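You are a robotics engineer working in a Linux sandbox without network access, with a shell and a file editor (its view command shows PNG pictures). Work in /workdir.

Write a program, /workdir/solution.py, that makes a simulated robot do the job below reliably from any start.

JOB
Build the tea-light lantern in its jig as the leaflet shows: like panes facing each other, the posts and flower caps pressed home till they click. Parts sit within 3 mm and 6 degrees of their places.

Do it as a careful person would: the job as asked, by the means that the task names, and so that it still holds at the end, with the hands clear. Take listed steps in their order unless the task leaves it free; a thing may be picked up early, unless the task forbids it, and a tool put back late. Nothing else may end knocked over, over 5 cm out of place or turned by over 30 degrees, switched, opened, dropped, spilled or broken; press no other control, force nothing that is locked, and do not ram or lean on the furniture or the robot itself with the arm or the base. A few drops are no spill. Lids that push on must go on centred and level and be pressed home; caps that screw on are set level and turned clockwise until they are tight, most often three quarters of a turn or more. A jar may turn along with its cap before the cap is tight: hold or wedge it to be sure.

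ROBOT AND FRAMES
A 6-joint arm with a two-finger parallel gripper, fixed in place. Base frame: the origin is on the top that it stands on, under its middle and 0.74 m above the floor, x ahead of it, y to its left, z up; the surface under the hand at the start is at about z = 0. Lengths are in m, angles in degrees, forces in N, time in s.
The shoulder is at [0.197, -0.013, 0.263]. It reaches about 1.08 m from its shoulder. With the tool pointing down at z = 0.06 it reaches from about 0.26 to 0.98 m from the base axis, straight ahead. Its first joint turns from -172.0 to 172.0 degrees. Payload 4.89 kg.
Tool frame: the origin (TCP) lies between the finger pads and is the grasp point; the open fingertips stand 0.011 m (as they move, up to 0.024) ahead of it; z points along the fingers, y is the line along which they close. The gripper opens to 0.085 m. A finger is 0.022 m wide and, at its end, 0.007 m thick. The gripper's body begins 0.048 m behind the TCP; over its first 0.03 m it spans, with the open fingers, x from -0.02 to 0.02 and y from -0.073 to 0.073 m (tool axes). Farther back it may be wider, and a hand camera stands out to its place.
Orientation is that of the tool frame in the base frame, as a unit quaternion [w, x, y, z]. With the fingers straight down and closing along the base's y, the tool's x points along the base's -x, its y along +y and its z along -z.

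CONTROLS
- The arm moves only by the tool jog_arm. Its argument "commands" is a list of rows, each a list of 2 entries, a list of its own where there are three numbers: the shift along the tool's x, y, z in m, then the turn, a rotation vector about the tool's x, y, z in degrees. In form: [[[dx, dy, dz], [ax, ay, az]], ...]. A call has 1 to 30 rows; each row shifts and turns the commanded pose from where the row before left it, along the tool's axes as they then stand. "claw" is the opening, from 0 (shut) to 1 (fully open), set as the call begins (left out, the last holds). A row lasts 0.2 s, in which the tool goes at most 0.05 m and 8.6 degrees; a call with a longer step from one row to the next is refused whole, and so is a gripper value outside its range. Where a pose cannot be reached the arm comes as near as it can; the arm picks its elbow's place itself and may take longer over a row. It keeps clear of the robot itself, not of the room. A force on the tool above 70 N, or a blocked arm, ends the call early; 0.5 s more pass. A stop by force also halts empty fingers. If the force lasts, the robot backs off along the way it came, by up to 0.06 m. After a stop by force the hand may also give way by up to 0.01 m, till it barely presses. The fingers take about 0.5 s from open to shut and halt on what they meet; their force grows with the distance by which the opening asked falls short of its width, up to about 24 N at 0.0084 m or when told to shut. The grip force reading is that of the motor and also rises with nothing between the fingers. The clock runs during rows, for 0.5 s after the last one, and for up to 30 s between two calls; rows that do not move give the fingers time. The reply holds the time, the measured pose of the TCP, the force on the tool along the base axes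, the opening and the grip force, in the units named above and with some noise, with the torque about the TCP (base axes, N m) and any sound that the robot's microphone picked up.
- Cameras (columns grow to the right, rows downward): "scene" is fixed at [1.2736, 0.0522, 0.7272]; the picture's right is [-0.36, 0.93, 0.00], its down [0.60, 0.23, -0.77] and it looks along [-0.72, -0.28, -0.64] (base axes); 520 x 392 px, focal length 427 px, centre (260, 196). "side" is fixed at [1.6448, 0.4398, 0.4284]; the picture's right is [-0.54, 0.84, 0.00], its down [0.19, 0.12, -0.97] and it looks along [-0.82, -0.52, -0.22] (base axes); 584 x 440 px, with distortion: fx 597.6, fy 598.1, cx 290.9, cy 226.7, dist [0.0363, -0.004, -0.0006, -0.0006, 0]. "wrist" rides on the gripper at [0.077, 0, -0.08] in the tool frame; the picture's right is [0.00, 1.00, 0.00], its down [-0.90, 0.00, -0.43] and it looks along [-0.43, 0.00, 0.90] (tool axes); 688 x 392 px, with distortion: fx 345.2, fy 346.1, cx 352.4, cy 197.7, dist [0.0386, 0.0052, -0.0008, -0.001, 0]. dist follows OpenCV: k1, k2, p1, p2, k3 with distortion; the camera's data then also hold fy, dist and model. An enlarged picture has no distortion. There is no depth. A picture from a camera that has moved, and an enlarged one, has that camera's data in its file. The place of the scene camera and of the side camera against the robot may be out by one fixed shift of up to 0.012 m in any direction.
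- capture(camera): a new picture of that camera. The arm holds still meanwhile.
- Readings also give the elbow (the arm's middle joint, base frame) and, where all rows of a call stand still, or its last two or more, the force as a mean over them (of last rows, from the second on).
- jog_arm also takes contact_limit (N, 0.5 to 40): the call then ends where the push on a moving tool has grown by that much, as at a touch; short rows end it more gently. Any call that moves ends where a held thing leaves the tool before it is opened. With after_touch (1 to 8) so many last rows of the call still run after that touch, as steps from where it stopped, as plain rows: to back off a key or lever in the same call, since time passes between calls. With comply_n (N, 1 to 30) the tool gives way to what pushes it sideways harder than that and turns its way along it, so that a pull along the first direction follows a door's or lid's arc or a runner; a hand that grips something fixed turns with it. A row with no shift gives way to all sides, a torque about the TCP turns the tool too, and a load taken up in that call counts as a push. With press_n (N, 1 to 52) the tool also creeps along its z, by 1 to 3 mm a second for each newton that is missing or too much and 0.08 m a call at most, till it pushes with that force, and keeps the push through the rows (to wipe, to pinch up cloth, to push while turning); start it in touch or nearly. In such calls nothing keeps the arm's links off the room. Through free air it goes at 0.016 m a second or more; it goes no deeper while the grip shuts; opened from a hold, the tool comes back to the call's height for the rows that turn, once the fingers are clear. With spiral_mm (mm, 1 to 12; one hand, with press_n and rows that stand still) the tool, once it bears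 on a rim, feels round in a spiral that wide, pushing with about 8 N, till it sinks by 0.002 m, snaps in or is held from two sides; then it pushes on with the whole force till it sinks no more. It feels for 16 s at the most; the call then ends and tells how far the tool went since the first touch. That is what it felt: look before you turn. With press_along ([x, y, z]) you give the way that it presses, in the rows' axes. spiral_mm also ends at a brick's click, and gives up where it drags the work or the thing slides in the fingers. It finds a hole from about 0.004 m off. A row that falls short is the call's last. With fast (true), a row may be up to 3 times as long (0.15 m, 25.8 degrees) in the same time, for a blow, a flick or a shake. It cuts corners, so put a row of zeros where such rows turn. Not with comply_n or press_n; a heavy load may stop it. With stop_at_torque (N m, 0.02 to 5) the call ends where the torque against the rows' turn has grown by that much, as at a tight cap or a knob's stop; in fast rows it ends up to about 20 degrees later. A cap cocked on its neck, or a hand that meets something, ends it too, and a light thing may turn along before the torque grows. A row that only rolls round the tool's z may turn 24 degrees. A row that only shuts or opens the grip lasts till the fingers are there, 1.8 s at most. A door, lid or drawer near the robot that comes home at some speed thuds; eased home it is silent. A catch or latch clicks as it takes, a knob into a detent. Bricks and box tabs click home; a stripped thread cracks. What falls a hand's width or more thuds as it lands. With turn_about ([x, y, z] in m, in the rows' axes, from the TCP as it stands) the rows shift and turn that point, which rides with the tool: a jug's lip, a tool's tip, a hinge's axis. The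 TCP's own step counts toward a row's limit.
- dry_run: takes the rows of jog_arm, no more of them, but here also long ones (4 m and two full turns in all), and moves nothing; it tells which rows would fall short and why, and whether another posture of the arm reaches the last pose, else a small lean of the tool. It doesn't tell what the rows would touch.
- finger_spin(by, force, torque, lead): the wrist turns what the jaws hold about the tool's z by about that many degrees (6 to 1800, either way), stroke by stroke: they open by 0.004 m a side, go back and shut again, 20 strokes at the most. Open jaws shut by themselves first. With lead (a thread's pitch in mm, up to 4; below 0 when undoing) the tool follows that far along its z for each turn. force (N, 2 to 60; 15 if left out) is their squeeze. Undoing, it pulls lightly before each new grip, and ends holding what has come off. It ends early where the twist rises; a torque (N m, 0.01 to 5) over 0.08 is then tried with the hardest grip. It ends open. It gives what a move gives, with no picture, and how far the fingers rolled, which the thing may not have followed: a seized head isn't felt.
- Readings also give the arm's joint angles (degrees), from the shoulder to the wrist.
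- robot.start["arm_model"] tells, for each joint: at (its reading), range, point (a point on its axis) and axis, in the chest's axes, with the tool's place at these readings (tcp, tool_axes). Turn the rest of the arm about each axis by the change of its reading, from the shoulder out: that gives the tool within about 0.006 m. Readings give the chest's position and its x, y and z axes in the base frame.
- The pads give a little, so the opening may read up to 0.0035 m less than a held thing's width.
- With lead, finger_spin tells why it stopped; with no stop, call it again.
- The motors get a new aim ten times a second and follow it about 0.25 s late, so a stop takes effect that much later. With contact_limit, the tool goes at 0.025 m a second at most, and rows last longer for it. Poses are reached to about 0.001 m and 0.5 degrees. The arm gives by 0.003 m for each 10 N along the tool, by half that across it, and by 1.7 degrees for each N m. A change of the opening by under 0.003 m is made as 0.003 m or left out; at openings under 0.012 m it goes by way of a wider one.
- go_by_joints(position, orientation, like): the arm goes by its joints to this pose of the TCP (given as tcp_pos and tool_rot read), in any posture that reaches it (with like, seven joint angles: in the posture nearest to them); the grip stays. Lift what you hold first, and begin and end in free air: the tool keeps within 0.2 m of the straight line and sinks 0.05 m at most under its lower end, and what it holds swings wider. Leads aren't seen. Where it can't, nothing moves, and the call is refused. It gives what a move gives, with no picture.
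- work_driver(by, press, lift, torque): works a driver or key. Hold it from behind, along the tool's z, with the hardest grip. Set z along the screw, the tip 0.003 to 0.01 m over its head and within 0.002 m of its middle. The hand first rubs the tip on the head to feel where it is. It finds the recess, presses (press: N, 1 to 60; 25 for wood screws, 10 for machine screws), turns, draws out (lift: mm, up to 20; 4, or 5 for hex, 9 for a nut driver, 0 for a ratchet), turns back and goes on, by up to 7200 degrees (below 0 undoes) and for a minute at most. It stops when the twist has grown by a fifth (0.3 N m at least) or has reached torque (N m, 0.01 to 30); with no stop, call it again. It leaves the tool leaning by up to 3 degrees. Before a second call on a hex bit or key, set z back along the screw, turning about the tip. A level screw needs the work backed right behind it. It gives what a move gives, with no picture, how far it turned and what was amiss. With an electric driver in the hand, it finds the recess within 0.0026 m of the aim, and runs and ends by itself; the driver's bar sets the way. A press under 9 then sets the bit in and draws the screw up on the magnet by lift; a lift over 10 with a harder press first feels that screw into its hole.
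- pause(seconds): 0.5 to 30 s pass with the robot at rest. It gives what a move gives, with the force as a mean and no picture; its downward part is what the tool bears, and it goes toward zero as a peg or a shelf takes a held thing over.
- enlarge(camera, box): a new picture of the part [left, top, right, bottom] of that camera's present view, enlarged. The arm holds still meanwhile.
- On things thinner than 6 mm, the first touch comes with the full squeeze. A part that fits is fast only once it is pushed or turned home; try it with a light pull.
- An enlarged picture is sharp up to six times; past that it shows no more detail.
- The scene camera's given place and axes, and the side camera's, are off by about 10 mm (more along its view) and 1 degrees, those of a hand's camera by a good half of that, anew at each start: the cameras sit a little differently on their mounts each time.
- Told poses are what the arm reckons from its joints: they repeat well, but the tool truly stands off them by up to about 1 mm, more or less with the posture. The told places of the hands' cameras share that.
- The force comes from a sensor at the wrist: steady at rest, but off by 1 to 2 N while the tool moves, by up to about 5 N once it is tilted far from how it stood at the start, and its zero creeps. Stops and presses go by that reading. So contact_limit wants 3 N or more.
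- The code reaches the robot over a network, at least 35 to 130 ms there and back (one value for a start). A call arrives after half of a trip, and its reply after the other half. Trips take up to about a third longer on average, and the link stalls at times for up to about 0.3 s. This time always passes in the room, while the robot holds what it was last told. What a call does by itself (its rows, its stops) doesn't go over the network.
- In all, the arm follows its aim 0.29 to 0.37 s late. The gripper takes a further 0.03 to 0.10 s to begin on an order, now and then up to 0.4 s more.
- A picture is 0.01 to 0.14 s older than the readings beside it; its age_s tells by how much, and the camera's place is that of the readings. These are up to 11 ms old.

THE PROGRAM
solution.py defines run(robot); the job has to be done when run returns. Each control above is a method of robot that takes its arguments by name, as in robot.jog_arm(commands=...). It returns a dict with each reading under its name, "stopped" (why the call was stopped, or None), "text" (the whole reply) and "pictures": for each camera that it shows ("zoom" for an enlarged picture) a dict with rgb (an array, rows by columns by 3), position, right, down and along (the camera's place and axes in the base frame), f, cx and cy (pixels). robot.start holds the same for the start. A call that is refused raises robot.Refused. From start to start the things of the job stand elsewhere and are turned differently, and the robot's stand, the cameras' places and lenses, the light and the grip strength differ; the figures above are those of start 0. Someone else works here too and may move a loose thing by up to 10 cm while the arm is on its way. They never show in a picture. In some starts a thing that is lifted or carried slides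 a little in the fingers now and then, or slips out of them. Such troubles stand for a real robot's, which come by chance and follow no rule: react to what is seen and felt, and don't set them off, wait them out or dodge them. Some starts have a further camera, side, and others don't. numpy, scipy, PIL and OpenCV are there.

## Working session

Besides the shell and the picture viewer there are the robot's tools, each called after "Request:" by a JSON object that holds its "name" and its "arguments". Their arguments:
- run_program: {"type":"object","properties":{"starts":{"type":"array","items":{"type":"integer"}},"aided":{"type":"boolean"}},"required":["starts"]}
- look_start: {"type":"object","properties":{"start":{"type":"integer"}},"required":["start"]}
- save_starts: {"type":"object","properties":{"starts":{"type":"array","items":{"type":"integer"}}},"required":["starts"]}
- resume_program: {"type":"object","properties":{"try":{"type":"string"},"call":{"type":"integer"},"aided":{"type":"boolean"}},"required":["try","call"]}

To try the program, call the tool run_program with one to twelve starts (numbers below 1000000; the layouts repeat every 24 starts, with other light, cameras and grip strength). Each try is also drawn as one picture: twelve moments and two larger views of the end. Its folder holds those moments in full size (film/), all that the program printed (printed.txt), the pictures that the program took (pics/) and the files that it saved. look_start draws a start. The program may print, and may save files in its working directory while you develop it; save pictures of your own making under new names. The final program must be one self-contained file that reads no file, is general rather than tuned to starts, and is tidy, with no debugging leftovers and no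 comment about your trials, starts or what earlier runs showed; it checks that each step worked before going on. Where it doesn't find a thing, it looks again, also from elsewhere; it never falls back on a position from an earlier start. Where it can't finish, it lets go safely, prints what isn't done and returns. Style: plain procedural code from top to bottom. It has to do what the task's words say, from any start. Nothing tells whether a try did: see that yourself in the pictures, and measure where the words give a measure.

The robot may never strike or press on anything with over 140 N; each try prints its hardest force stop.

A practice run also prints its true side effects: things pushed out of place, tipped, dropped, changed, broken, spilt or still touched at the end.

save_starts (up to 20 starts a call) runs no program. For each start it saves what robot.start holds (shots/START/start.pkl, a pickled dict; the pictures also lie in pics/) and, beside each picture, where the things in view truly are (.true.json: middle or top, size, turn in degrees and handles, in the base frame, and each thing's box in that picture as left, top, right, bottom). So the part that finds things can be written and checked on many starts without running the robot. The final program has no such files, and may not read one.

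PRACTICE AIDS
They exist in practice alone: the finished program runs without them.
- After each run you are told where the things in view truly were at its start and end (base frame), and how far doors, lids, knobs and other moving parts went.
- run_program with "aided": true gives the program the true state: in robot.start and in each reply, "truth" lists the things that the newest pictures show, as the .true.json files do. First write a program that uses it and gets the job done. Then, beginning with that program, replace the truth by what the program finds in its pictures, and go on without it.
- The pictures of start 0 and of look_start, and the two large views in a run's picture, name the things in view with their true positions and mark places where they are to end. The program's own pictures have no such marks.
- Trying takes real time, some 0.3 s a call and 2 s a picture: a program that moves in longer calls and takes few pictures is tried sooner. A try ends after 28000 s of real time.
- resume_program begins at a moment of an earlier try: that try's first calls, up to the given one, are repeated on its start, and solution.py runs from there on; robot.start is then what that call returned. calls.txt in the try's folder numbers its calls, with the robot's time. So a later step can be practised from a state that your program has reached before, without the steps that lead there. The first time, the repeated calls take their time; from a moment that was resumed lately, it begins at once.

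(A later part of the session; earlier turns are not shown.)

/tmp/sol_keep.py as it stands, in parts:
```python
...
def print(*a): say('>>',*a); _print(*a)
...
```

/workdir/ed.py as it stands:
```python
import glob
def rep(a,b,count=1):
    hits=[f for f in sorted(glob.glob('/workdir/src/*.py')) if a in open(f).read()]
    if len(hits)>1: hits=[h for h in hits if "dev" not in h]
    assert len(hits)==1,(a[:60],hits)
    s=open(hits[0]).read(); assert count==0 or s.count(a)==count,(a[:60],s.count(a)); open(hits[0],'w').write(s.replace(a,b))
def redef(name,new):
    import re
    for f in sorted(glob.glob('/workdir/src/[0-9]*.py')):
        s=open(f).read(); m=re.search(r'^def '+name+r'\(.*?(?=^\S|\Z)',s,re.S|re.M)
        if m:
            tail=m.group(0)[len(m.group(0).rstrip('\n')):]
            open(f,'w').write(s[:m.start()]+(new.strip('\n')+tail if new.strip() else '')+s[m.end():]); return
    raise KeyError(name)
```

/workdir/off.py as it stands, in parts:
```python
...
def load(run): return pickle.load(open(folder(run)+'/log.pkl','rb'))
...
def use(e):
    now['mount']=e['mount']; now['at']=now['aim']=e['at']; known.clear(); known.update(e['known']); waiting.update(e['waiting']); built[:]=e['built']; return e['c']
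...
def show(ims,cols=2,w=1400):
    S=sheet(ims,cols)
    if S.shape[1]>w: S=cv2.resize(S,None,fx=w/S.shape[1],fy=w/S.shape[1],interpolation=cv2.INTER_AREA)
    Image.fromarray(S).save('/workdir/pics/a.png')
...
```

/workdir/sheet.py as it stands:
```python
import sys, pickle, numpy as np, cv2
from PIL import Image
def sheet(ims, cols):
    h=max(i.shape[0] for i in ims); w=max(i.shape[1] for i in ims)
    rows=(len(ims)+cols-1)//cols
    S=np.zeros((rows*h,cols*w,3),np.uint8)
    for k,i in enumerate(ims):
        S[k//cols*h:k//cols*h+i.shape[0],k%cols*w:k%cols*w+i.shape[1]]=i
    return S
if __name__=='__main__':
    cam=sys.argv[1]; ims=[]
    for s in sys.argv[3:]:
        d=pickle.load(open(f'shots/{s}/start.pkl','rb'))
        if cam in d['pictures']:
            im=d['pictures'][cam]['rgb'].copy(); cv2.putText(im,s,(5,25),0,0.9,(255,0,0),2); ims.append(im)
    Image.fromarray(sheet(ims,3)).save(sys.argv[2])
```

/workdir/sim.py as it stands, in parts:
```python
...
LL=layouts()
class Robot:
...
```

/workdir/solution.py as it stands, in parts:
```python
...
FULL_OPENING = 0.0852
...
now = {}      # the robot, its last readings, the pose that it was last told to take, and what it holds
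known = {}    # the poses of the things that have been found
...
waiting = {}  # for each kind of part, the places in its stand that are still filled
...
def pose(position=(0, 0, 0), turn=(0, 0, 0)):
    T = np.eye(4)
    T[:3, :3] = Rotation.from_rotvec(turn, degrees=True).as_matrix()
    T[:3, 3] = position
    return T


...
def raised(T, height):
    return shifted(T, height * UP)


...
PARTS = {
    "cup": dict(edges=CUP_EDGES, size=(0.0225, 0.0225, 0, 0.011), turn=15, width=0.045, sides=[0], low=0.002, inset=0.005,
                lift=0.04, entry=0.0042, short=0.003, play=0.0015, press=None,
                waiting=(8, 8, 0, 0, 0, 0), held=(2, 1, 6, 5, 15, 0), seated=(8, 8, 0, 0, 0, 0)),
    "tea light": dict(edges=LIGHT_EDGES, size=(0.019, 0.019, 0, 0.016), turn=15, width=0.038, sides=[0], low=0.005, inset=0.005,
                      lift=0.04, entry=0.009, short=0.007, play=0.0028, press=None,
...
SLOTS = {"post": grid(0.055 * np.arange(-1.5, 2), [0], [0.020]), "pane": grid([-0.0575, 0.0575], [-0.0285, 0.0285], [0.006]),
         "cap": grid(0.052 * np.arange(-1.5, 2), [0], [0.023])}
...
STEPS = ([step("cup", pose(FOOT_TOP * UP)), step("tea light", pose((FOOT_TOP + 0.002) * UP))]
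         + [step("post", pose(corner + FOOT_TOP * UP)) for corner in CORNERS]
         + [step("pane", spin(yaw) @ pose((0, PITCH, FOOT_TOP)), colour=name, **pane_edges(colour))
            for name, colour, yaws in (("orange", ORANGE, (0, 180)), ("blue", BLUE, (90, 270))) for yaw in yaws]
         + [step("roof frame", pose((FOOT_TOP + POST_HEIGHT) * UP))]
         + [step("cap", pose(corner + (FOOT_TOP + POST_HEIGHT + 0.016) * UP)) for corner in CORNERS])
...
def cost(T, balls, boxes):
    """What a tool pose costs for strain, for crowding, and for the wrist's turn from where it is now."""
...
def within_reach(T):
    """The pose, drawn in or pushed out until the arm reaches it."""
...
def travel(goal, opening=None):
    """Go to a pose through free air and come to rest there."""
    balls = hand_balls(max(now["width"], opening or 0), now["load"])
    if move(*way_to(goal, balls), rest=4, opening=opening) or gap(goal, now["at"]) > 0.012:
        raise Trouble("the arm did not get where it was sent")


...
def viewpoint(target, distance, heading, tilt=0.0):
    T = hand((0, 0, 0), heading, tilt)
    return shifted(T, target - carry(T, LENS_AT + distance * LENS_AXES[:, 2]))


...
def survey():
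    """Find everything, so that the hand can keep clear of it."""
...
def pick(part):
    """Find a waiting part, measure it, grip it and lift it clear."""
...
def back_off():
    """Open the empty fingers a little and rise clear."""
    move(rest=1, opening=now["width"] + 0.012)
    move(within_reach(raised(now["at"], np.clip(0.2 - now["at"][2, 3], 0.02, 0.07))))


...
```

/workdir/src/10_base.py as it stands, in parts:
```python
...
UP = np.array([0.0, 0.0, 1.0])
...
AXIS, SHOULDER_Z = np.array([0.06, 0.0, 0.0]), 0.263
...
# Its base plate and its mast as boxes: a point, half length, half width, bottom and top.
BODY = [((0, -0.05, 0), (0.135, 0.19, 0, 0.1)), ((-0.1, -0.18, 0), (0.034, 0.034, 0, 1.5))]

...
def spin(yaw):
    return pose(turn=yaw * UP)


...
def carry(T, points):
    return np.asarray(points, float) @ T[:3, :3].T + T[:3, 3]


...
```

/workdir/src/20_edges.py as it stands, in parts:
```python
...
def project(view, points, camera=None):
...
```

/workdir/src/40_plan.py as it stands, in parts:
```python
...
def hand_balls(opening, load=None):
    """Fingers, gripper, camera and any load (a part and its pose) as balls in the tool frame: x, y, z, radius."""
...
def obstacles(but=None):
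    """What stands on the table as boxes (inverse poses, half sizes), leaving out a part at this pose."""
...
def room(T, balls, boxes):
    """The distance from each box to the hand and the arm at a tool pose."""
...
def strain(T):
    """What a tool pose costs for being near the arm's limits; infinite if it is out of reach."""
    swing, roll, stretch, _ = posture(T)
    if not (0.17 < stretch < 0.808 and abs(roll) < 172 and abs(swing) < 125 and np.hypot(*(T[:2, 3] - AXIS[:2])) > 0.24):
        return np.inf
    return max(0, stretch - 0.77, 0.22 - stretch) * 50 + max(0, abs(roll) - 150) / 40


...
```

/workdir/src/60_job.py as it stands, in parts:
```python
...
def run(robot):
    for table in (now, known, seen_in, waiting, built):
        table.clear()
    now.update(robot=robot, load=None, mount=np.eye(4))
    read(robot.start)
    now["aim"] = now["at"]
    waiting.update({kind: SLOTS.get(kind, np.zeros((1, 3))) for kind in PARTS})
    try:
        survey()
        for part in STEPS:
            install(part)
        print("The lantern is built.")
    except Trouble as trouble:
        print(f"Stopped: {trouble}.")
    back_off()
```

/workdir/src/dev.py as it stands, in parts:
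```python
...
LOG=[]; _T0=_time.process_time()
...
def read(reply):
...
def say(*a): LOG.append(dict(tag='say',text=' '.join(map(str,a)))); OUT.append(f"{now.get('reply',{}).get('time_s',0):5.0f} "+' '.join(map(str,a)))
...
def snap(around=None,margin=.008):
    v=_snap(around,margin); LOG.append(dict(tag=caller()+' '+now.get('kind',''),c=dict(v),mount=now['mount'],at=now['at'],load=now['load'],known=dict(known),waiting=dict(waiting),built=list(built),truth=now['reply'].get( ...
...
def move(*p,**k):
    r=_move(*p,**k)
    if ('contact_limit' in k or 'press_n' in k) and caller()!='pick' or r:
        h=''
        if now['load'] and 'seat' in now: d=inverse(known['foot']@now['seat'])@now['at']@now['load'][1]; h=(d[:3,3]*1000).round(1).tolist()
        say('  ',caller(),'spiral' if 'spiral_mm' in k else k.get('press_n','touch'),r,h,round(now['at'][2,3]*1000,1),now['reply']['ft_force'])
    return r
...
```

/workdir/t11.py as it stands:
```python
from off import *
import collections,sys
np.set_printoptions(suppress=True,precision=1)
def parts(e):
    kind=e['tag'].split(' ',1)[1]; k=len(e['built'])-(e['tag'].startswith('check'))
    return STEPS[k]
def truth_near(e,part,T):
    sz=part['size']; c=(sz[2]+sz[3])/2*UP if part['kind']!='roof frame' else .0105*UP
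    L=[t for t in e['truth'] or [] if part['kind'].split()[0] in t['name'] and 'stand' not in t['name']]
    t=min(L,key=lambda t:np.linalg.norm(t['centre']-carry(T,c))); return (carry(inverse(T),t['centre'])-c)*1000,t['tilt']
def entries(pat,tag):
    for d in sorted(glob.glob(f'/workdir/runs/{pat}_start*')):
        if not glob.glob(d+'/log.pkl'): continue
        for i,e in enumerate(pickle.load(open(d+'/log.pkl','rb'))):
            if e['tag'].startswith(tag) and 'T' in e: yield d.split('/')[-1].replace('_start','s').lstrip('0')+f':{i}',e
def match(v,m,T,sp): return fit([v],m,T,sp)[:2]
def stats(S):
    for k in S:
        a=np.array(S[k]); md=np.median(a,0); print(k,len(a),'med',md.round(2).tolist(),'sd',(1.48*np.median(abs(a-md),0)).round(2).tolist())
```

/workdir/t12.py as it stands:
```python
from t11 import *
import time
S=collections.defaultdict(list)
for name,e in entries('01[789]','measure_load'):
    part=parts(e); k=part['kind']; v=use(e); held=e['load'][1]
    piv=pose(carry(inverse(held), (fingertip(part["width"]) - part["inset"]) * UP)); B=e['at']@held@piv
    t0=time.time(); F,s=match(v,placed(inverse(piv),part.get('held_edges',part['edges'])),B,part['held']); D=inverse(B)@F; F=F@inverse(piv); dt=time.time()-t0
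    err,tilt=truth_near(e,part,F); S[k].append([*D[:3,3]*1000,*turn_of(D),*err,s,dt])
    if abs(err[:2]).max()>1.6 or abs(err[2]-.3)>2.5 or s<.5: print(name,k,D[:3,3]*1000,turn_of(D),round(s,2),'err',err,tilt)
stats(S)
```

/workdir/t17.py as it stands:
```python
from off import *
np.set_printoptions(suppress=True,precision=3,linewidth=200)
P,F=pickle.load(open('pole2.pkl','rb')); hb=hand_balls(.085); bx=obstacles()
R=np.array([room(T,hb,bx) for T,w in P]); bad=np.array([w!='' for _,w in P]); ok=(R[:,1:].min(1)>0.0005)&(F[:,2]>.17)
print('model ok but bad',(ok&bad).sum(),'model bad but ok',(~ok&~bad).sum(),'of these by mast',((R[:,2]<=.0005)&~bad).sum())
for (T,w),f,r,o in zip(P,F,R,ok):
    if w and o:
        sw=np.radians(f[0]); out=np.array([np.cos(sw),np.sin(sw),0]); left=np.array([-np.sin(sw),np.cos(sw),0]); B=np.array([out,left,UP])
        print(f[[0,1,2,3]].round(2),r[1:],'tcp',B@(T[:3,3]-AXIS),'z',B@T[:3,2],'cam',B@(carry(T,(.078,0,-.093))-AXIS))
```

```bash
cd /workdir && python3 - <<'E'
from ed import *
rep("((0, -0.05, 0), (0.135, 0.19, 0, 0.1))","((0, -0.035, 0), (0.152, 0.185, 0, 0.098))")
E
sed -i 's/&(F\[:,2\]>.17)/\&np.array([strain(T)<np.inf for T,w in P])/' t17.py; python3 t17.py; python3 sim.py $(seq 0 23) 2>&1 | paste - - | cut -c1-200 | sed 's/The lantern is built.//; s/.smin.*wall.//' | grep -v '4[0-9][0-9] s'; python3 t12.py | tail -22
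```

```text
model ok but bad 8 model bad but ok 262 of these by mast 151
[-107.38   -7.87    0.2     0.1 ] [0.064 0.007] tcp [0.384 0.148 0.086] z [ 0.392  0.059 -0.918] cam [0.277 0.132 0.14 ]
[-112.05   13.42    0.29    0.1 ] [0.134 0.003] tcp [0.205 0.149 0.245] z [-0.245  0.06  -0.968] cam [0.155 0.161 0.354]
[-109.89    3.81    0.27    0.1 ] [0.174 0.001] tcp [0.342 0.13  0.236] z [ 0.222 -0.015 -0.975] cam [0.245 0.137 0.309]
[-115.27 -112.68    0.27    0.11] [0.141 0.003] tcp [0.246 0.144 0.249] z [-0.017  0.04  -0.999] cam [0.278 0.068 0.339]
[-106.71    9.14    0.31    0.1 ] [0.154 0.001] tcp [0.36  0.134 0.183] z [-0.011  0.002 -1.   ] cam [0.284 0.147 0.277]
[-70.35 -83.03   0.19   0.21] [0.002 0.108] tcp [0.263 0.026 0.107] z [-0.049 -0.445 -0.894] cam [ 0.26  -0.002  0.225]
[-106.65  126.22    0.31    0.1 ] [0.103 0.001] tcp [0.286 0.036 0.209] z [-0.261 -0.406 -0.876] cam [0.347 0.131 0.252]
[-110.39 -117.02    0.17    0.22] [0.117 0.115] tcp [0.072 0.232 0.197] z [-0.185  0.406 -0.895] cam [0.118 0.131 0.245]
2 post: the hand has no room or reach for it	post: the hand has no room or reach for it
post: the hand has no room or reach for it	Stopped: the hand has no room or reach for it.
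    179 s {: 0.105} [0, 0, 0, 0, -10] 2	3 
tea light: the hand has no room or reach for it	tea light: the hand has no room or reach for it
Stopped: the hand has no room or reach for it.	    85 s {: 0.018} [0] 2
7 post: the hand has no room or reach for it	post: the hand has no room or reach for it
post: the hand has no room or reach for it	Stopped: the hand has no room or reach for it.
    181 s {: 0.063} [0, 0, 0, 0, -10] 2	8 post: the hand has no room or reach for it
post: the hand has no room or reach for it	post: the hand has no room or reach for it
Stopped: the hand has no room or reach for it.	    186 s {: 0.106} [0, 0, 0, 0, -10] 2
11 post: the hand has no room or reach for it	post: the hand has no room or reach for it
post: the hand has no room or reach for it	Stopped: the hand has no room or reach for it.
    178 s {: 0.075} [0, 0, 0, 0, -10] 2	12 
post: the hand has no room or reach for it	post: the hand has no room or reach for it
Stopped: the hand has no room or reach for it.	    182 s {: 0.048} [0, 0, 0, 0, 10] 2
18 cap: the hand has no room or reach for it	cap: the hand has no room or reach for it
cap: the hand has no room or reach for it	Stopped: the hand has no room or reach for it.
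post: the hand has no room or reach for it	post: the hand has no room or reach for it
Stopped: the hand has no room or reach for it.	    178 s {: 0.071} [0, 0, 0, 0, -10] 2
21 post: the hand has no room or reach for it	post: the hand has no room or reach for it
post: the hand has no room or reach for it	Stopped: the hand has no room or reach for it.
    181 s {: 0.104} [0, 0, 0, 0, 10] 2	22 
17s3:15 cup [ 0.9  0.2 -0.2] [-1.3  1.9  0. ] 0.6 err [-2.  -0.4 -0.2] 0
18s10:60 pane [ 0.  -0.   2.5] [-0.  -4.1  0. ] 1.0 err [-0.7  0.6  4.6] 4
18s11:49 pane [-0.   0.  -4.2] [-0.   0.3 -0. ] 0.89 err [-0.4 -0.4  3.7] 0
18s3:87 cap [-0.  -0.  -0.7] [-0.8 -0.1 -0. ] 1.0 err [-1.8 -0.7  0.7] 1
18s4:56 pane [0.  0.  3.1] [ 0.   0.2 -0. ] 0.56 err [ 0.9 -0.2 -2.5] 1
18s6:42 post [ 0.1  0.  -0.7] [-0.1 -0.1  0.1] 0.72 err [ 2.1 -0.   0.3] 0
18s6:47 pane [ 0.  -0.1  1.9] [-0.   0.2  0.1] 0.84 err [ 1.9  0.1 -2.3] 0
18s6:67 roof frame [-0.3  0.1  0.2] [0.1 0.4 0.1] 0.68 err [-0.4 -1.8  0.2] 0
18s6:82 cap [-0.  -0.  -0.3] [ 0.2 -0.3 -0. ] 0.88 err [-0.7 -1.7  0.9] 1
18s7:33 post [-0.1 -0.  -5. ] [ 0.  -1.6  0.2] 0.68 err [-2.8  0.3  2. ] 3
18s7:35 post [-0.1  0.1 -5.1] [-0.  -1.9 -0.1] 0.72 err [-2.4 -0.1  2.3] 3
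18s7:65 pane [ 0.  -0.   2.4] [0.  0.1 0. ] 0.92 err [ 0.4  0.3 -2.2] 1
19s16:55 pane [0.  0.2 2.7] [-0.1 -0.1 -0. ] 0.9 err [ 0.   0.  -2.8] 0
19s18:27 post [ 0.  -0.5  0.7] [0.1 0.4 0. ] 0.78 err [-1.7  0.8  0.3] 0
19s21:50 pane [0.  0.1 1.9] [-0.   0.3 -0.1] 0.82 err [ 0.2 -0.3 -2.3] 0
cup 19 med [0.25, -0.09, -0.22, -0.05, -0.05, -0.0, -0.29, 0.14, 0.18, 0.7, 0.03] sd [0.3, 0.12, 0.55, 0.36, 0.27, 0.0, 0.63, 0.45, 0.29, 0.04, 0.0]
tea light 19 med [-0.09, -0.1, -0.08, -0.02, -0.17, 0.0, -0.05, 0.37, -0.04, 1.0, 0.06] sd [0.19, 0.12, 0.41, 0.24, 0.26, 0.0, 0.6, 0.28, 0.62, 0.0, 0.01]
post 78 med [0.1, -0.07, -0.27, 0.03, 0.03, 0.02, -0.38, 0.15, 0.28, 0.75, 0.02] sd [0.06, 0.15, 0.64, 0.1, 0.3, 0.11, 0.87, 0.34, 0.56, 0.06, 0.0]
pane 74 med [0.01, -0.01, -0.34, 0.0, 0.02, -0.0, 0.03, 0.02, 0.09, 0.87, 0.02] sd [0.02, 0.07, 1.43, 0.02, 0.31, 0.04, 0.55, 0.47, 1.39, 0.16, 0.0]
roof frame 18 med [-0.08, -0.07, -0.14, -0.0, -0.16, 0.02, -0.03, -0.15, 0.07, 0.72, 0.04] sd [0.32, 0.13, 0.45, 0.33, 0.19, 0.11, 0.33, 0.75, 0.42, 0.06, 0.01]
cap 70 med [-0.0, -0.05, -0.27, -0.09, -0.13, -0.0, -0.32, 0.04, 0.26, 0.98, 0.02] sd [0.01, 0.14, 0.66, 1.22, 0.57, 0.0, 0.65, 0.5, 0.7, 0.04, 0.0]
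```

```bash
cd /workdir && cat > t20.py <<'E'
from off import *
np.set_printoptions(suppress=True,precision=3,linewidth=200)
P,F=pickle.load(open('pole2.pkl','rb')); hb=hand_balls(.085); bx=obstacles()
R=np.array([room(T,hb,bx) for T,w in P]); bad=np.array([w!='' for _,w in P]); ok=(R[:,1:].min(1)>0.008)&(F[:,2]>.17)
D=[]
for (T,w),f in zip(P,F):
    sw=np.radians(f[0]); out=np.array([np.cos(sw),np.sin(sw),0]); left=np.array([-np.sin(sw),np.cos(sw),0]); hp=carry(T,hb[:,:3])
    D.append([((hp-AXIS)@out-hb[:,3]).min(),(np.linalg.norm(hp-(AXIS+.137*left+.263*UP),axis=1)-hb[:,3]).min(),(carry(T,(.078,0,-.093))-AXIS)@out,(T[:3,3]-AXIS)@out])
D=np.array(D)
for k in range(4): print(np.sort(D[ok&bad,k])); print('   ok:',np.sort(D[ok&~bad,k])[:200:10])
E
python3 t20.py
```

```text
[-0.024  0.01   0.01   0.012  0.032  0.033  0.039  0.039  0.039  0.039  0.041  0.045  0.056  0.059  0.06   0.067  0.067  0.067  0.068  0.078]
   ok: [0.057 0.079 0.099 0.108 0.119 0.123 0.13  0.136 0.14  0.143 0.146 0.149 0.153 0.156 0.159 0.163 0.165 0.168 0.17  0.173]
[0.018 0.039 0.039 0.039 0.044 0.049 0.053 0.057 0.061 0.063 0.064 0.067 0.07  0.072 0.072 0.072 0.074 0.083 0.085 0.086]
   ok: [0.08  0.102 0.11  0.121 0.131 0.138 0.144 0.147 0.15  0.152 0.156 0.161 0.166 0.168 0.171 0.175 0.18  0.182 0.185 0.189]
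[0.006 0.055 0.062 0.069 0.069 0.069 0.071 0.075 0.076 0.09  0.097 0.118 0.128 0.138 0.143 0.15  0.156 0.16  0.161 0.186]
   ok: [0.087 0.119 0.148 0.157 0.167 0.173 0.177 0.183 0.191 0.198 0.201 0.208 0.211 0.214 0.217 0.219 0.223 0.226 0.231 0.234]
[0.041 0.048 0.054 0.065 0.072 0.081 0.09  0.093 0.097 0.11  0.11  0.117 0.122 0.128 0.131 0.132 0.142 0.143 0.151 0.158]
   ok: [0.124 0.15  0.167 0.178 0.185 0.192 0.199 0.207 0.211 0.216 0.221 0.223 0.226 0.229 0.232 0.236 0.24  0.243 0.246 0.248]
```

```bash
cd /workdir && python3 - <<'E'
from ed import *
rep("""    if not (0.17 < stretch < 0.808 and abs(roll) < 172 and abs(swing) < 125 and np.hypot(*(T[:2, 3] - AXIS[:2])) > 0.24):""","""    ahead = (T[:3, 3] - AXIS) @ spin(swing)[:3, 0]
    if not (0.17 < stretch < 0.808 and ahead > 0.16 and abs(roll) < 172 and abs(swing) < 125):""")
rep("(0.034, 0.034, 0, 1.5)","(0.036, 0.036, 0, 1.5)")
E
python3 sim.py $(seq 0 23) 2>&1 | paste - - | cut -c1-200 | sed 's/The lantern is built.//; s/.smin.*wall.//' | grep -v '4[0-9][0-9] s'
cat > t18.py <<'E'
from sim import *
import traceback
s=int(sys.argv[1]); TRUE,d=LL[s]; import sim; sim.TRUE=TRUE; sim.TILTS=[]
_e=sim.easiest
def easiest(c):
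    try: return _e(c)
    except Trouble: traceback.print_stack(limit=4); raise SystemExit
sim.easiest=easiest
sim.run(Robot(d))
E
python3 t18.py 3
```

```text
The lantern is built.
```

```bash
cd /workdir && python3 - <<'E'
import json,glob
seen=set()
for f in glob.glob('shots/0/pics/*.true.json')+glob.glob('shots/9/pics/*.true.json'):
    d=json.load(open(f)); d=d if isinstance(d,list) else d.get('things',d)
    for t in d:
        if t['name'] not in seen: seen.add(t['name']); print({k:v for k,v in t.items() if k!='box'})
E
ls runs/015_start4 runs/018_start9
```

```text
{'name': 'brass cup', 'centre': [0.489, -0.433, 0.006], 'size': [0.045, 0.045, 0.011], 'yaw': 7.0, 'tilt': 0, 'foot_top_z': [0.0, 0.011]}
{'name': 'pink tea light', 'centre': [0.929, -0.476, 0.008], 'size': [0.038, 0.038, 0.016], 'yaw': -53.0, 'tilt': 0, 'foot_top_z': [0.0, 0.016]}
{'name': 'orange pane', 'centre': [0.347, -0.329, 0.054], 'size': [0.085, 0.003, 0.096], 'yaw': -162.0, 'tilt': 2, 'foot_top_z': [0.006, 0.102]}
{'name': 'blue pane', 'centre': [0.238, -0.364, 0.054], 'size': [0.085, 0.003, 0.096], 'yaw': -162.0, 'tilt': 2, 'foot_top_z': [0.006, 0.102]}
{'name': 'roof frame', 'centre': [0.777, -0.284, 0.011], 'size': [0.132, 0.132, 0.021], 'yaw': -53.0, 'tilt': 0, 'foot_top_z': [0.0, 0.021]}
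{'name': 'corner post', 'centre': [0.496, -0.146, 0.068], 'size': [0.018, 0.018, 0.119], 'yaw': 163.0, 'tilt': 0, 'foot_top_z': [0.008, 0.127]}
{'name': 'flower cap', 'centre': [0.935, -0.227, 0.026], 'size': [0.032, 0.032, 0.006], 'yaw': 180.0, 'tilt': 0, 'foot_top_z': [0.023, 0.029]}
{'name': 'pane stand', 'centre': [0.301, -0.374, 0.013], 'size': [0.23, 0.104, 0.026], 'yaw': -162.0, 'tilt': 0, 'foot_top_z': [0.0, 0.026]}
{'name': 'lantern foot', 'centre': [0.55, -0.285, 0.02], 'size': [0.132, 0.132, 0.022], 'yaw': 180.0, 'tilt': 0, 'foot_top_z': [0.009, 0.031]}
runs/015_start4:
calls.txt
film
film.png
log.pkl
out.txt
pics
printed.txt
solution.py

runs/018_start9:
calls.txt
film
film.png
log.pkl
out.txt
pics
printed.txt
solution.py
```

```bash
cd /workdir && cat > x_drop.py <<'E'

def run2(robot):
    for table in (now, known, seen_in, waiting, built): table.clear()
    now.update(robot=robot, load=None, mount=np.eye(4)); read(robot.start); now["aim"] = now["at"]
    waiting.update({kind: SLOTS.get(kind, np.zeros((1, 3))) for kind in PARTS})
    survey(); rng=np.random.default_rng(int(abs(robot.start['tcp_pos'][0])*1e4))
    for k in (11,2,6,0,1,10,12,3,8,13,4,7,14,5,9):
        part=dict(STEPS[k]); kind=now['kind']=part['kind']; now['seat']=part['seat']; h=rng.uniform(.07,.14); part['lift']=h-.03
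        try:
            n=pick(part)
        except Trouble as t:
            say('XX',kind,t); back_off(); continue
        place=now['source']@now['load'][1]; now['load']=None; tilt=np.degrees(np.arccos(-now['at'][2,2]))
        move(within_reach(raised(now['at'],.06)),step=.03,opening=part['width']+.004); waiting[kind]=np.delete(waiting[kind],n,0)
        robot.pause(seconds=1)
        balls, boxes = hand_balls(FULL_OPENING), obstacles()
        poses = [(viewpoint(place[:3,3], .4, heading, t), t) for heading in range(0, 360, 20) for t in (-20, -10, 0, 15, 30)]
        travel(*easiest((cost(T, balls, boxes) + abs(t + 10) / 40, T) for T, t in poses), FULL_OPENING); snap()
        LOG[-1]['truth']=robot.capture(camera='wrist').get('truth'); LOG[-1]['tag']='dropped '+kind; LOG[-1]['place']=place
        L=[t for t in LOG[-1]['truth'] if kind.split()[0] in t['name'] and 'stand' not in t['name']]
        others=[known[kind]@pose(s) for s in waiting[kind]]
        L=[t for t in L if all(np.hypot(*(t['centre'][:2]-o[:2,3]))>.006 for o in others) and all(np.linalg.norm(np.subtract(t['centre'],c))>.003 for c in now.get('old',[]))]
        now.setdefault('old',[]).extend(t['centre'] for t in L)
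        say('XX',kind,f"#{sum('c' in e for e in LOG)-1} h{h*1000:.0f} t{tilt:.0f}",[(round(np.hypot(*(t['centre'][:2]-place[:2,3]))*1000),t['centre'][2],t['tilt']) for t in L])
_run=run2
E
cat src/[0-9]*.py src/dev.py x_drop.py > solution.py
```

```text
(no output)
```

Request:
{"name": "run_program", "arguments": {"starts": [12,13,14,15], "aided": true}}

```text
start 12: the program ran to its end; ended at 361 s after 239 calls; force stops 0; side effects: none; picture: runs/023_start12/film.png
truly, at the start (base frame, m): brass cup middle [0.742, -0.228, 0.006], turned -164.0 degrees; pink tea light middle [0.513, -0.02, 0.008], turned 72.0 degrees; orange pane middle [0.721, -0.388, 0.054], turned -44.0 degrees; blue pane middle [0.803, -0.469, 0.054], turned -44.0 degrees; orange pane middle [0.843, -0.428, 0.054], turned -44.0 degrees; blue pane middle [0.761, -0.347, 0.054], turned -44.0 degrees; roof frame middle [0.393, -0.374, 0.011], turned -51.0 degrees; corner post middle [0.563, -0.455, 0.068], turned -50.0 degrees; corner post middle [0.598, -0.498, 0.068], turned -50.0 degrees; corner post middle [0.633, -0.54, 0.068], turned -50.0 degrees; corner post middle [0.668, -0.583, 0.068], turned -50.0 degrees; flower cap middle [0.369, 0.028, 0.026], turned -63.0 degrees; flower cap middle [0.416, 0.052, 0.026], turned -13.0 degrees; flower cap middle [0.462, 0.076, 0.026], turned 37.0 degrees; flower cap middle [0.508, 0.1, 0.026], turned 87.0 degrees; peg strip middle [0.439, 0.064, 0.014], turned -63.0 degrees
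truly, at the end (base frame, m): brass cup middle [0.742, -0.228, 0.006], turned -166.0 degrees; pink tea light middle [0.512, -0.021, 0.008], turned 74.0 degrees; orange pane middle [0.718, -0.387, 0.059], turned -45.0 degrees; blue pane middle [0.803, -0.472, 0.064], turned -45.0 degrees; orange pane middle [0.842, -0.428, 0.054], turned -44.0 degrees; blue pane middle [0.866, -0.321, 0.002], turned -132.0 degrees; roof frame middle [0.395, -0.376, 0.011], turned -51.0 degrees; corner post middle [0.563, -0.456, 0.068], turned -51.0 degrees; corner post middle [0.598, -0.497, 0.068], turned -49.0 degrees; corner post middle [0.633, -0.541, 0.068], turned -49.0 degrees; corner post middle [0.668, -0.582, 0.068], turned -50.0 degrees; flower cap middle [0.369, 0.029, 0.026], turned -66.0 degrees; flower cap middle [0.415, 0.052, 0.026], turned -12.0 degrees; flower cap middle [0.481, 0.145, 0.003], turned -62.0 degrees; flower cap middle [0.508, 0.1, 0.026], turned 87.0 degrees; pane stand middle [0.782, -0.408, 0.013], turned -44.0 degrees

start 13: the program ran to its end; ended at 342 s after 245 calls; force stops 0; side effects: none; picture: runs/023_start13/film.png
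truly, at the start (base frame, m): brass cup middle [0.58, 0.385, 0.006], turned -74.0 degrees; pink tea light middle [0.637, 0.497, 0.008], turned 129.0 degrees; orange pane middle [0.466, 0.068, 0.054], turned -150.0 degrees; blue pane middle [0.366, 0.01, 0.054], turned -150.0 degrees; orange pane middle [0.395, -0.039, 0.054], turned -150.0 degrees; blue pane middle [0.494, 0.019, 0.054], turned -150.0 degrees; roof frame middle [0.78, 0.264, 0.011], turned 70.0 degrees; corner post middle [0.384, 0.192, 0.068], turned -131.0 degrees; corner post middle [0.347, 0.15, 0.068], turned -131.0 degrees; corner post middle [0.311, 0.108, 0.068], turned -131.0 degrees; corner post middle [0.275, 0.067, 0.068], turned -131.0 degrees; flower cap middle [0.775, 0.5, 0.026], turned -102.0 degrees; flower cap middle [0.826, 0.489, 0.026], turned -52.0 degrees; flower cap middle [0.877, 0.479, 0.026], turned -2.0 degrees; flower cap middle [0.928, 0.468, 0.026], turned 48.0 degrees
truly, at the end (base frame, m): brass cup middle [0.58, 0.385, 0.006], turned -76.0 degrees; pink tea light middle [0.636, 0.497, 0.008], turned 130.0 degrees; orange pane middle [0.465, 0.068, 0.054], turned -150.0 degrees; blue pane middle [0.367, 0.009, 0.054], turned -150.0 degrees; orange pane middle [0.396, -0.043, 0.054], turned -150.0 degrees; blue pane middle [0.498, 0.018, 0.028], turned -156.0 degrees; roof frame middle [0.781, 0.265, 0.011], turned 70.0 degrees; corner post middle [0.383, 0.192, 0.068], turned -136.0 degrees; corner post middle [0.348, 0.15, 0.068], turned -131.0 degrees; corner post middle [0.311, 0.108, 0.068], turned -131.0 degrees; corner post middle [0.275, 0.067, 0.068], turned -131.0 degrees; flower cap middle [0.775, 0.503, 0.027], turned -102.0 degrees; flower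 cap middle [0.847, 0.333, 0.003], turned 34.0 degrees; flower cap middle [0.841, 0.445, 0.01], turned -148.0 degrees; flower cap middle [0.928, 0.468, 0.026], turned 48.0 degrees; pane stand middle [0.43, 0.015, 0.013], turned -150.0 degrees

start 14: the program ran to its end; ended at 337 s after 239 calls; force stops 0; side effects: none; picture: runs/023_start14/film.png
truly, at the start (base frame, m): brass cup middle [0.111, -0.45, 0.006], turned -131.0 degrees; pink tea light middle [0.166, -0.62, 0.008], turned 136.0 degrees; orange pane middle [0.287, -0.801, 0.054], turned -91.0 degrees; blue pane middle [0.286, -0.916, 0.054], turned -91.0 degrees; orange pane middle [0.343, -0.917, 0.054], turned -91.0 degrees; blue pane middle [0.344, -0.802, 0.054], turned -91.0 degrees; roof frame middle [0.394, -0.322, 0.011], turned 4.0 degrees; corner post middle [0.175, -0.766, 0.068], turned -89.0 degrees; corner post middle [0.176, -0.821, 0.068], turned -89.0 degrees; corner post middle [0.177, -0.876, 0.068], turned -89.0 degrees; corner post middle [0.178, -0.931, 0.068], turned -89.0 degrees; flower cap middle [0.265, -0.159, 0.026], turned -72.0 degrees; flower cap middle [0.314, -0.143, 0.026], turned -22.0 degrees; flower cap middle [0.363, -0.126, 0.026], turned 28.0 degrees; flower cap middle [0.413, -0.11, 0.026], turned 78.0 degrees
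truly, at the end (base frame, m): brass cup middle [0.115, -0.539, 0.006], turned -123.0 degrees; pink tea light middle [0.165, -0.619, 0.008], turned 138.0 degrees; orange pane middle [0.288, -0.801, 0.054], turned -91.0 degrees; blue pane middle [0.282, -0.916, 0.054], turned -91.0 degrees; orange pane middle [0.33, -0.903, 0.028], turned 179.0 degrees; blue pane middle [0.41, -0.859, 0.017], turned -176.0 degrees; roof frame middle [0.394, -0.325, 0.011], turned 4.0 degrees; corner post middle [0.175, -0.766, 0.068], turned -90.0 degrees; corner post middle [0.176, -0.822, 0.068], turned -89.0 degrees; corner post middle [0.177, -0.876, 0.068], turned -89.0 degrees; corner post middle [0.178, -0.931, 0.068], turned -89.0 degrees; flower cap middle [0.264, -0.159, 0.026], turned -71.0 degrees; flower cap middle [0.308, -0.133, 0.024], turned -5.0 degrees; flower cap middle [0.363, -0.125, 0.026], turned 24.0 degrees; flower cap middle [0.408, -0.099, 0.024], turned 70.0 degrees; pane stand middle [0.315, -0.859, 0.013], turned -91.0 degrees
solution.py:1077: RuntimeWarning: invalid value encountered in arccos
  place=now['source']@now['load'][1]; now['load']=None; tilt=np.degrees(np.arccos(-now['at'][2,2]))

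start 15: the program ran to its end; ended at 338 s after 241 calls; force stops 0; side effects: none; picture: runs/023_start15/film.png
truly, at the start (base frame, m): brass cup middle [0.722, -0.217, 0.006], turned 25.0 degrees; pink tea light middle [0.476, -0.148, 0.008], turned -67.0 degrees; orange pane middle [0.307, -0.409, 0.054], turned 171.0 degrees; blue pane middle [0.194, -0.392, 0.054], turned 171.0 degrees; orange pane middle [0.185, -0.448, 0.054], turned 171.0 degrees; blue pane middle [0.299, -0.465, 0.054], turned 171.0 degrees; roof frame middle [0.718, -0.341, 0.011], turned 171.0 degrees; corner post middle [0.313, -0.182, 0.068], turned -160.0 degrees; corner post middle [0.261, -0.201, 0.068], turned -160.0 degrees; corner post middle [0.21, -0.22, 0.068], turned -160.0 degrees; corner post middle [0.158, -0.24, 0.068], turned -160.0 degrees; flower cap middle [0.935, -0.195, 0.026], turned -178.0 degrees; flower cap middle [0.937, -0.247, 0.026], turned -128.0 degrees; flower cap middle [0.939, -0.299, 0.026], turned -78.0 degrees; flower cap middle [0.94, -0.351, 0.026], turned -28.0 degrees; leaflet middle [0.634, -0.572, 0.133], turned 178.0 degrees
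truly, at the end (base frame, m): brass cup middle [0.722, -0.217, 0.006], turned 20.0 degrees; pink tea light middle [0.476, -0.148, 0.008], turned -76.0 degrees; orange pane middle [0.301, -0.406, 0.062], turned 172.0 degrees; blue pane middle [0.193, -0.388, 0.054], turned 171.0 degrees; orange pane middle [0.168, -0.447, 0.062], turned 171.0 degrees; blue pane middle [0.298, -0.467, 0.054], turned 171.0 degrees; roof frame middle [0.719, -0.34, 0.011], turned 172.0 degrees; corner post middle [0.313, -0.183, 0.068], turned -161.0 degrees; corner post middle [0.262, -0.201, 0.068], turned -160.0 degrees; corner post middle [0.21, -0.221, 0.068], turned -158.0 degrees; corner post middle [0.158, -0.24, 0.068], turned -160.0 degrees; flower cap middle [0.976, -0.185, 0.01], turned 25.0 degrees; flower cap middle [0.924, -0.247, 0.024], turned -105.0 degrees; flower cap middle [0.939, -0.299, 0.026], turned -78.0 degrees; flower cap middle [0.956, -0.403, 0.003], turned 65.0 degrees; pane stand middle [0.246, -0.428, 0.013], turned 171.0 degrees
```

```bash
cd /workdir && for s in 12 13 14 15; do grep -h 'XX\|Error\|reach' runs/023_start$s/out.txt | sed 's/^ *[0-9]* XX //' ; done | sort -s -k1,1 | cut -c1-150
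```

```text
cap #14 h80 t0 [(0, 0.026, 0)]
cap #32 h89 t0 [(1, 0.026, 0)]
cap #43 h98 t0 [(71, 0.003, 180)]
cap #52 h116 t10 [(1, 0.026, 0)]
cap #14 h83 t0 [(1, 0.026, 0)]
cap #34 h75 t0 [(156, 0.026, 0)]
cap #43 h119 t10 [(157, 0.003, 180)]
cap #54 h135 t20 [(49, 0.01, 150)]
cap #15 h93 t0 [(12, 0.024, 37)]
cap #34 h134 t0 [(1, 0.026, 0)]
cap #45 h118 t10 [(11, 0.024, 37)]
cap #54 h95 t20 [(1, 0.026, 0)]
cap #15 h87 t10 [(42, 0.01, 151)]
cap #33 h82 t10 [(2, 0.026, 0)]
cap #44 h129 t20 [(54, 0.003, 180)]
cap #53 h95 t10 [(15, 0.024, 37), (51, 0.026, 0)]
cup #23 h96 t0 [(0, 0.006, 0)]
cup #23 h115 t0 [(1, 0.006, 0)]
cup the cup is not where it was seen
cup #24 h107 t0 [(0, 0.006, 0)]
pane #20 h136 t0 [(2, 0.054, 2)]
pane #40 h118 t0 [(115, 0.054, 4), (108, 0.002, 90)]
pane #49 h121 t0 [(2, 0.059, 76)]
pane #58 h93 t0 [(2, 0.064, 17)]
pane #20 h71 t0 [(2, 0.054, 3)]
pane #40 h81 t0 [(3, 0.028, 90)]
pane #49 h102 t0 [(1, 0.054, 3)]
pane #62 h132 t10 [(3, 0.054, 4)]
pane #21 h94 t0 [(1, 0.054, 2)]
pane #40 h92 tnan [(16, 0.067, 23)]
pane #51 h118 t20 [(23, 0.028, 90)]
pane #60 h81 t0 [(125, 0.054, 4), (95, 0.028, 90), (80, 0.017, 90)]
pane #21 h108 t0 [(17, 0.062, 71)]
pane #39 h123 t0 [(3, 0.054, 3)]
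pane #50 h135 t0 [(7, 0.062, 11)]
pane #59 h124 t0 [(1, 0.054, 0)]
post #17 h114 t0 [(0, 0.068, 0)]
post #37 h106 t0 [(1, 0.068, 0)]
post #46 h114 t0 [(1, 0.068, 0)]
post #55 h77 t0 [(0, 0.068, 0)]
post #17 h92 t0 [(0, 0.068, 0)]
post #37 h129 t0 [(0, 0.068, 0)]
post #46 h76 t10 [(0, 0.068, 0)]
post #59 h130 t0 [(164, 0.068, 0)]
post #18 h105 t0 [(1, 0.068, 0)]
post #37 h76 t0 [(1, 0.068, 0)]
post #48 h87 t0 [(110, 0.068, 0), (165, 0.068, 0)]
post #57 h86 t0 []
post #18 h122 t0 [(0, 0.068, 0)]
post #36 h85 t10 [(1, 0.068, 0)]
post #47 h102 t20 [(1, 0.068, 0)]
post #56 h101 t0 [(165, 0.068, 0)]
roof frame #29 h113 t0 [(2, 0.011, 0)]
roof frame #31 h104 t0 [(1, 0.011, 0)]
roof frame #29 h129 t0 [(3, 0.011, 0)]
roof frame #30 h72 t0 [(1, 0.011, 0)]
tea light #26 h97 t0 [(2, 0.008, 0)]
tea light #28 h128 t0 [(1, 0.008, 0)]
tea light #26 h76 t0 [(1, 0.008, 0)]
tea light #27 h86 t0 [(0, 0.008, 0)]
```

```bash
cd /workdir && cat > t21.py <<'E'
from off import *
ims=[]
for a in sys.argv[2:]:
    if ':' in a: r,a=a.split(':'); L=load(r)
    e=L[int(a)]; v=use(e); c=project(v,e['place'][:3,3]+[0,0,.02]); w=int(sys.argv[1]); x,y=int(np.clip(c[0]-w,0,688-2*w)),int(np.clip(c[1]-w*.75,0,392-1.5*w))
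    im=cv2.resize(v['rgb'][y:y+int(1.5*w),x:x+2*w],(464,348),interpolation=cv2.INTER_CUBIC); cv2.putText(im,f'{r}:{a}',(5,20),0,.6,(255,0,0),2); ims.append(im)
show(ims,3)
E
python3 t21.py 140 23s12:40 49 58 23s13:40 23s14:40 51 60 23s15:21 50; cp pics/a.png pics/b.png; python3 t21.py 90 23s12:43 23s13:54 23s14:15 45 23s15:15 53
```

```text
(no output)
```

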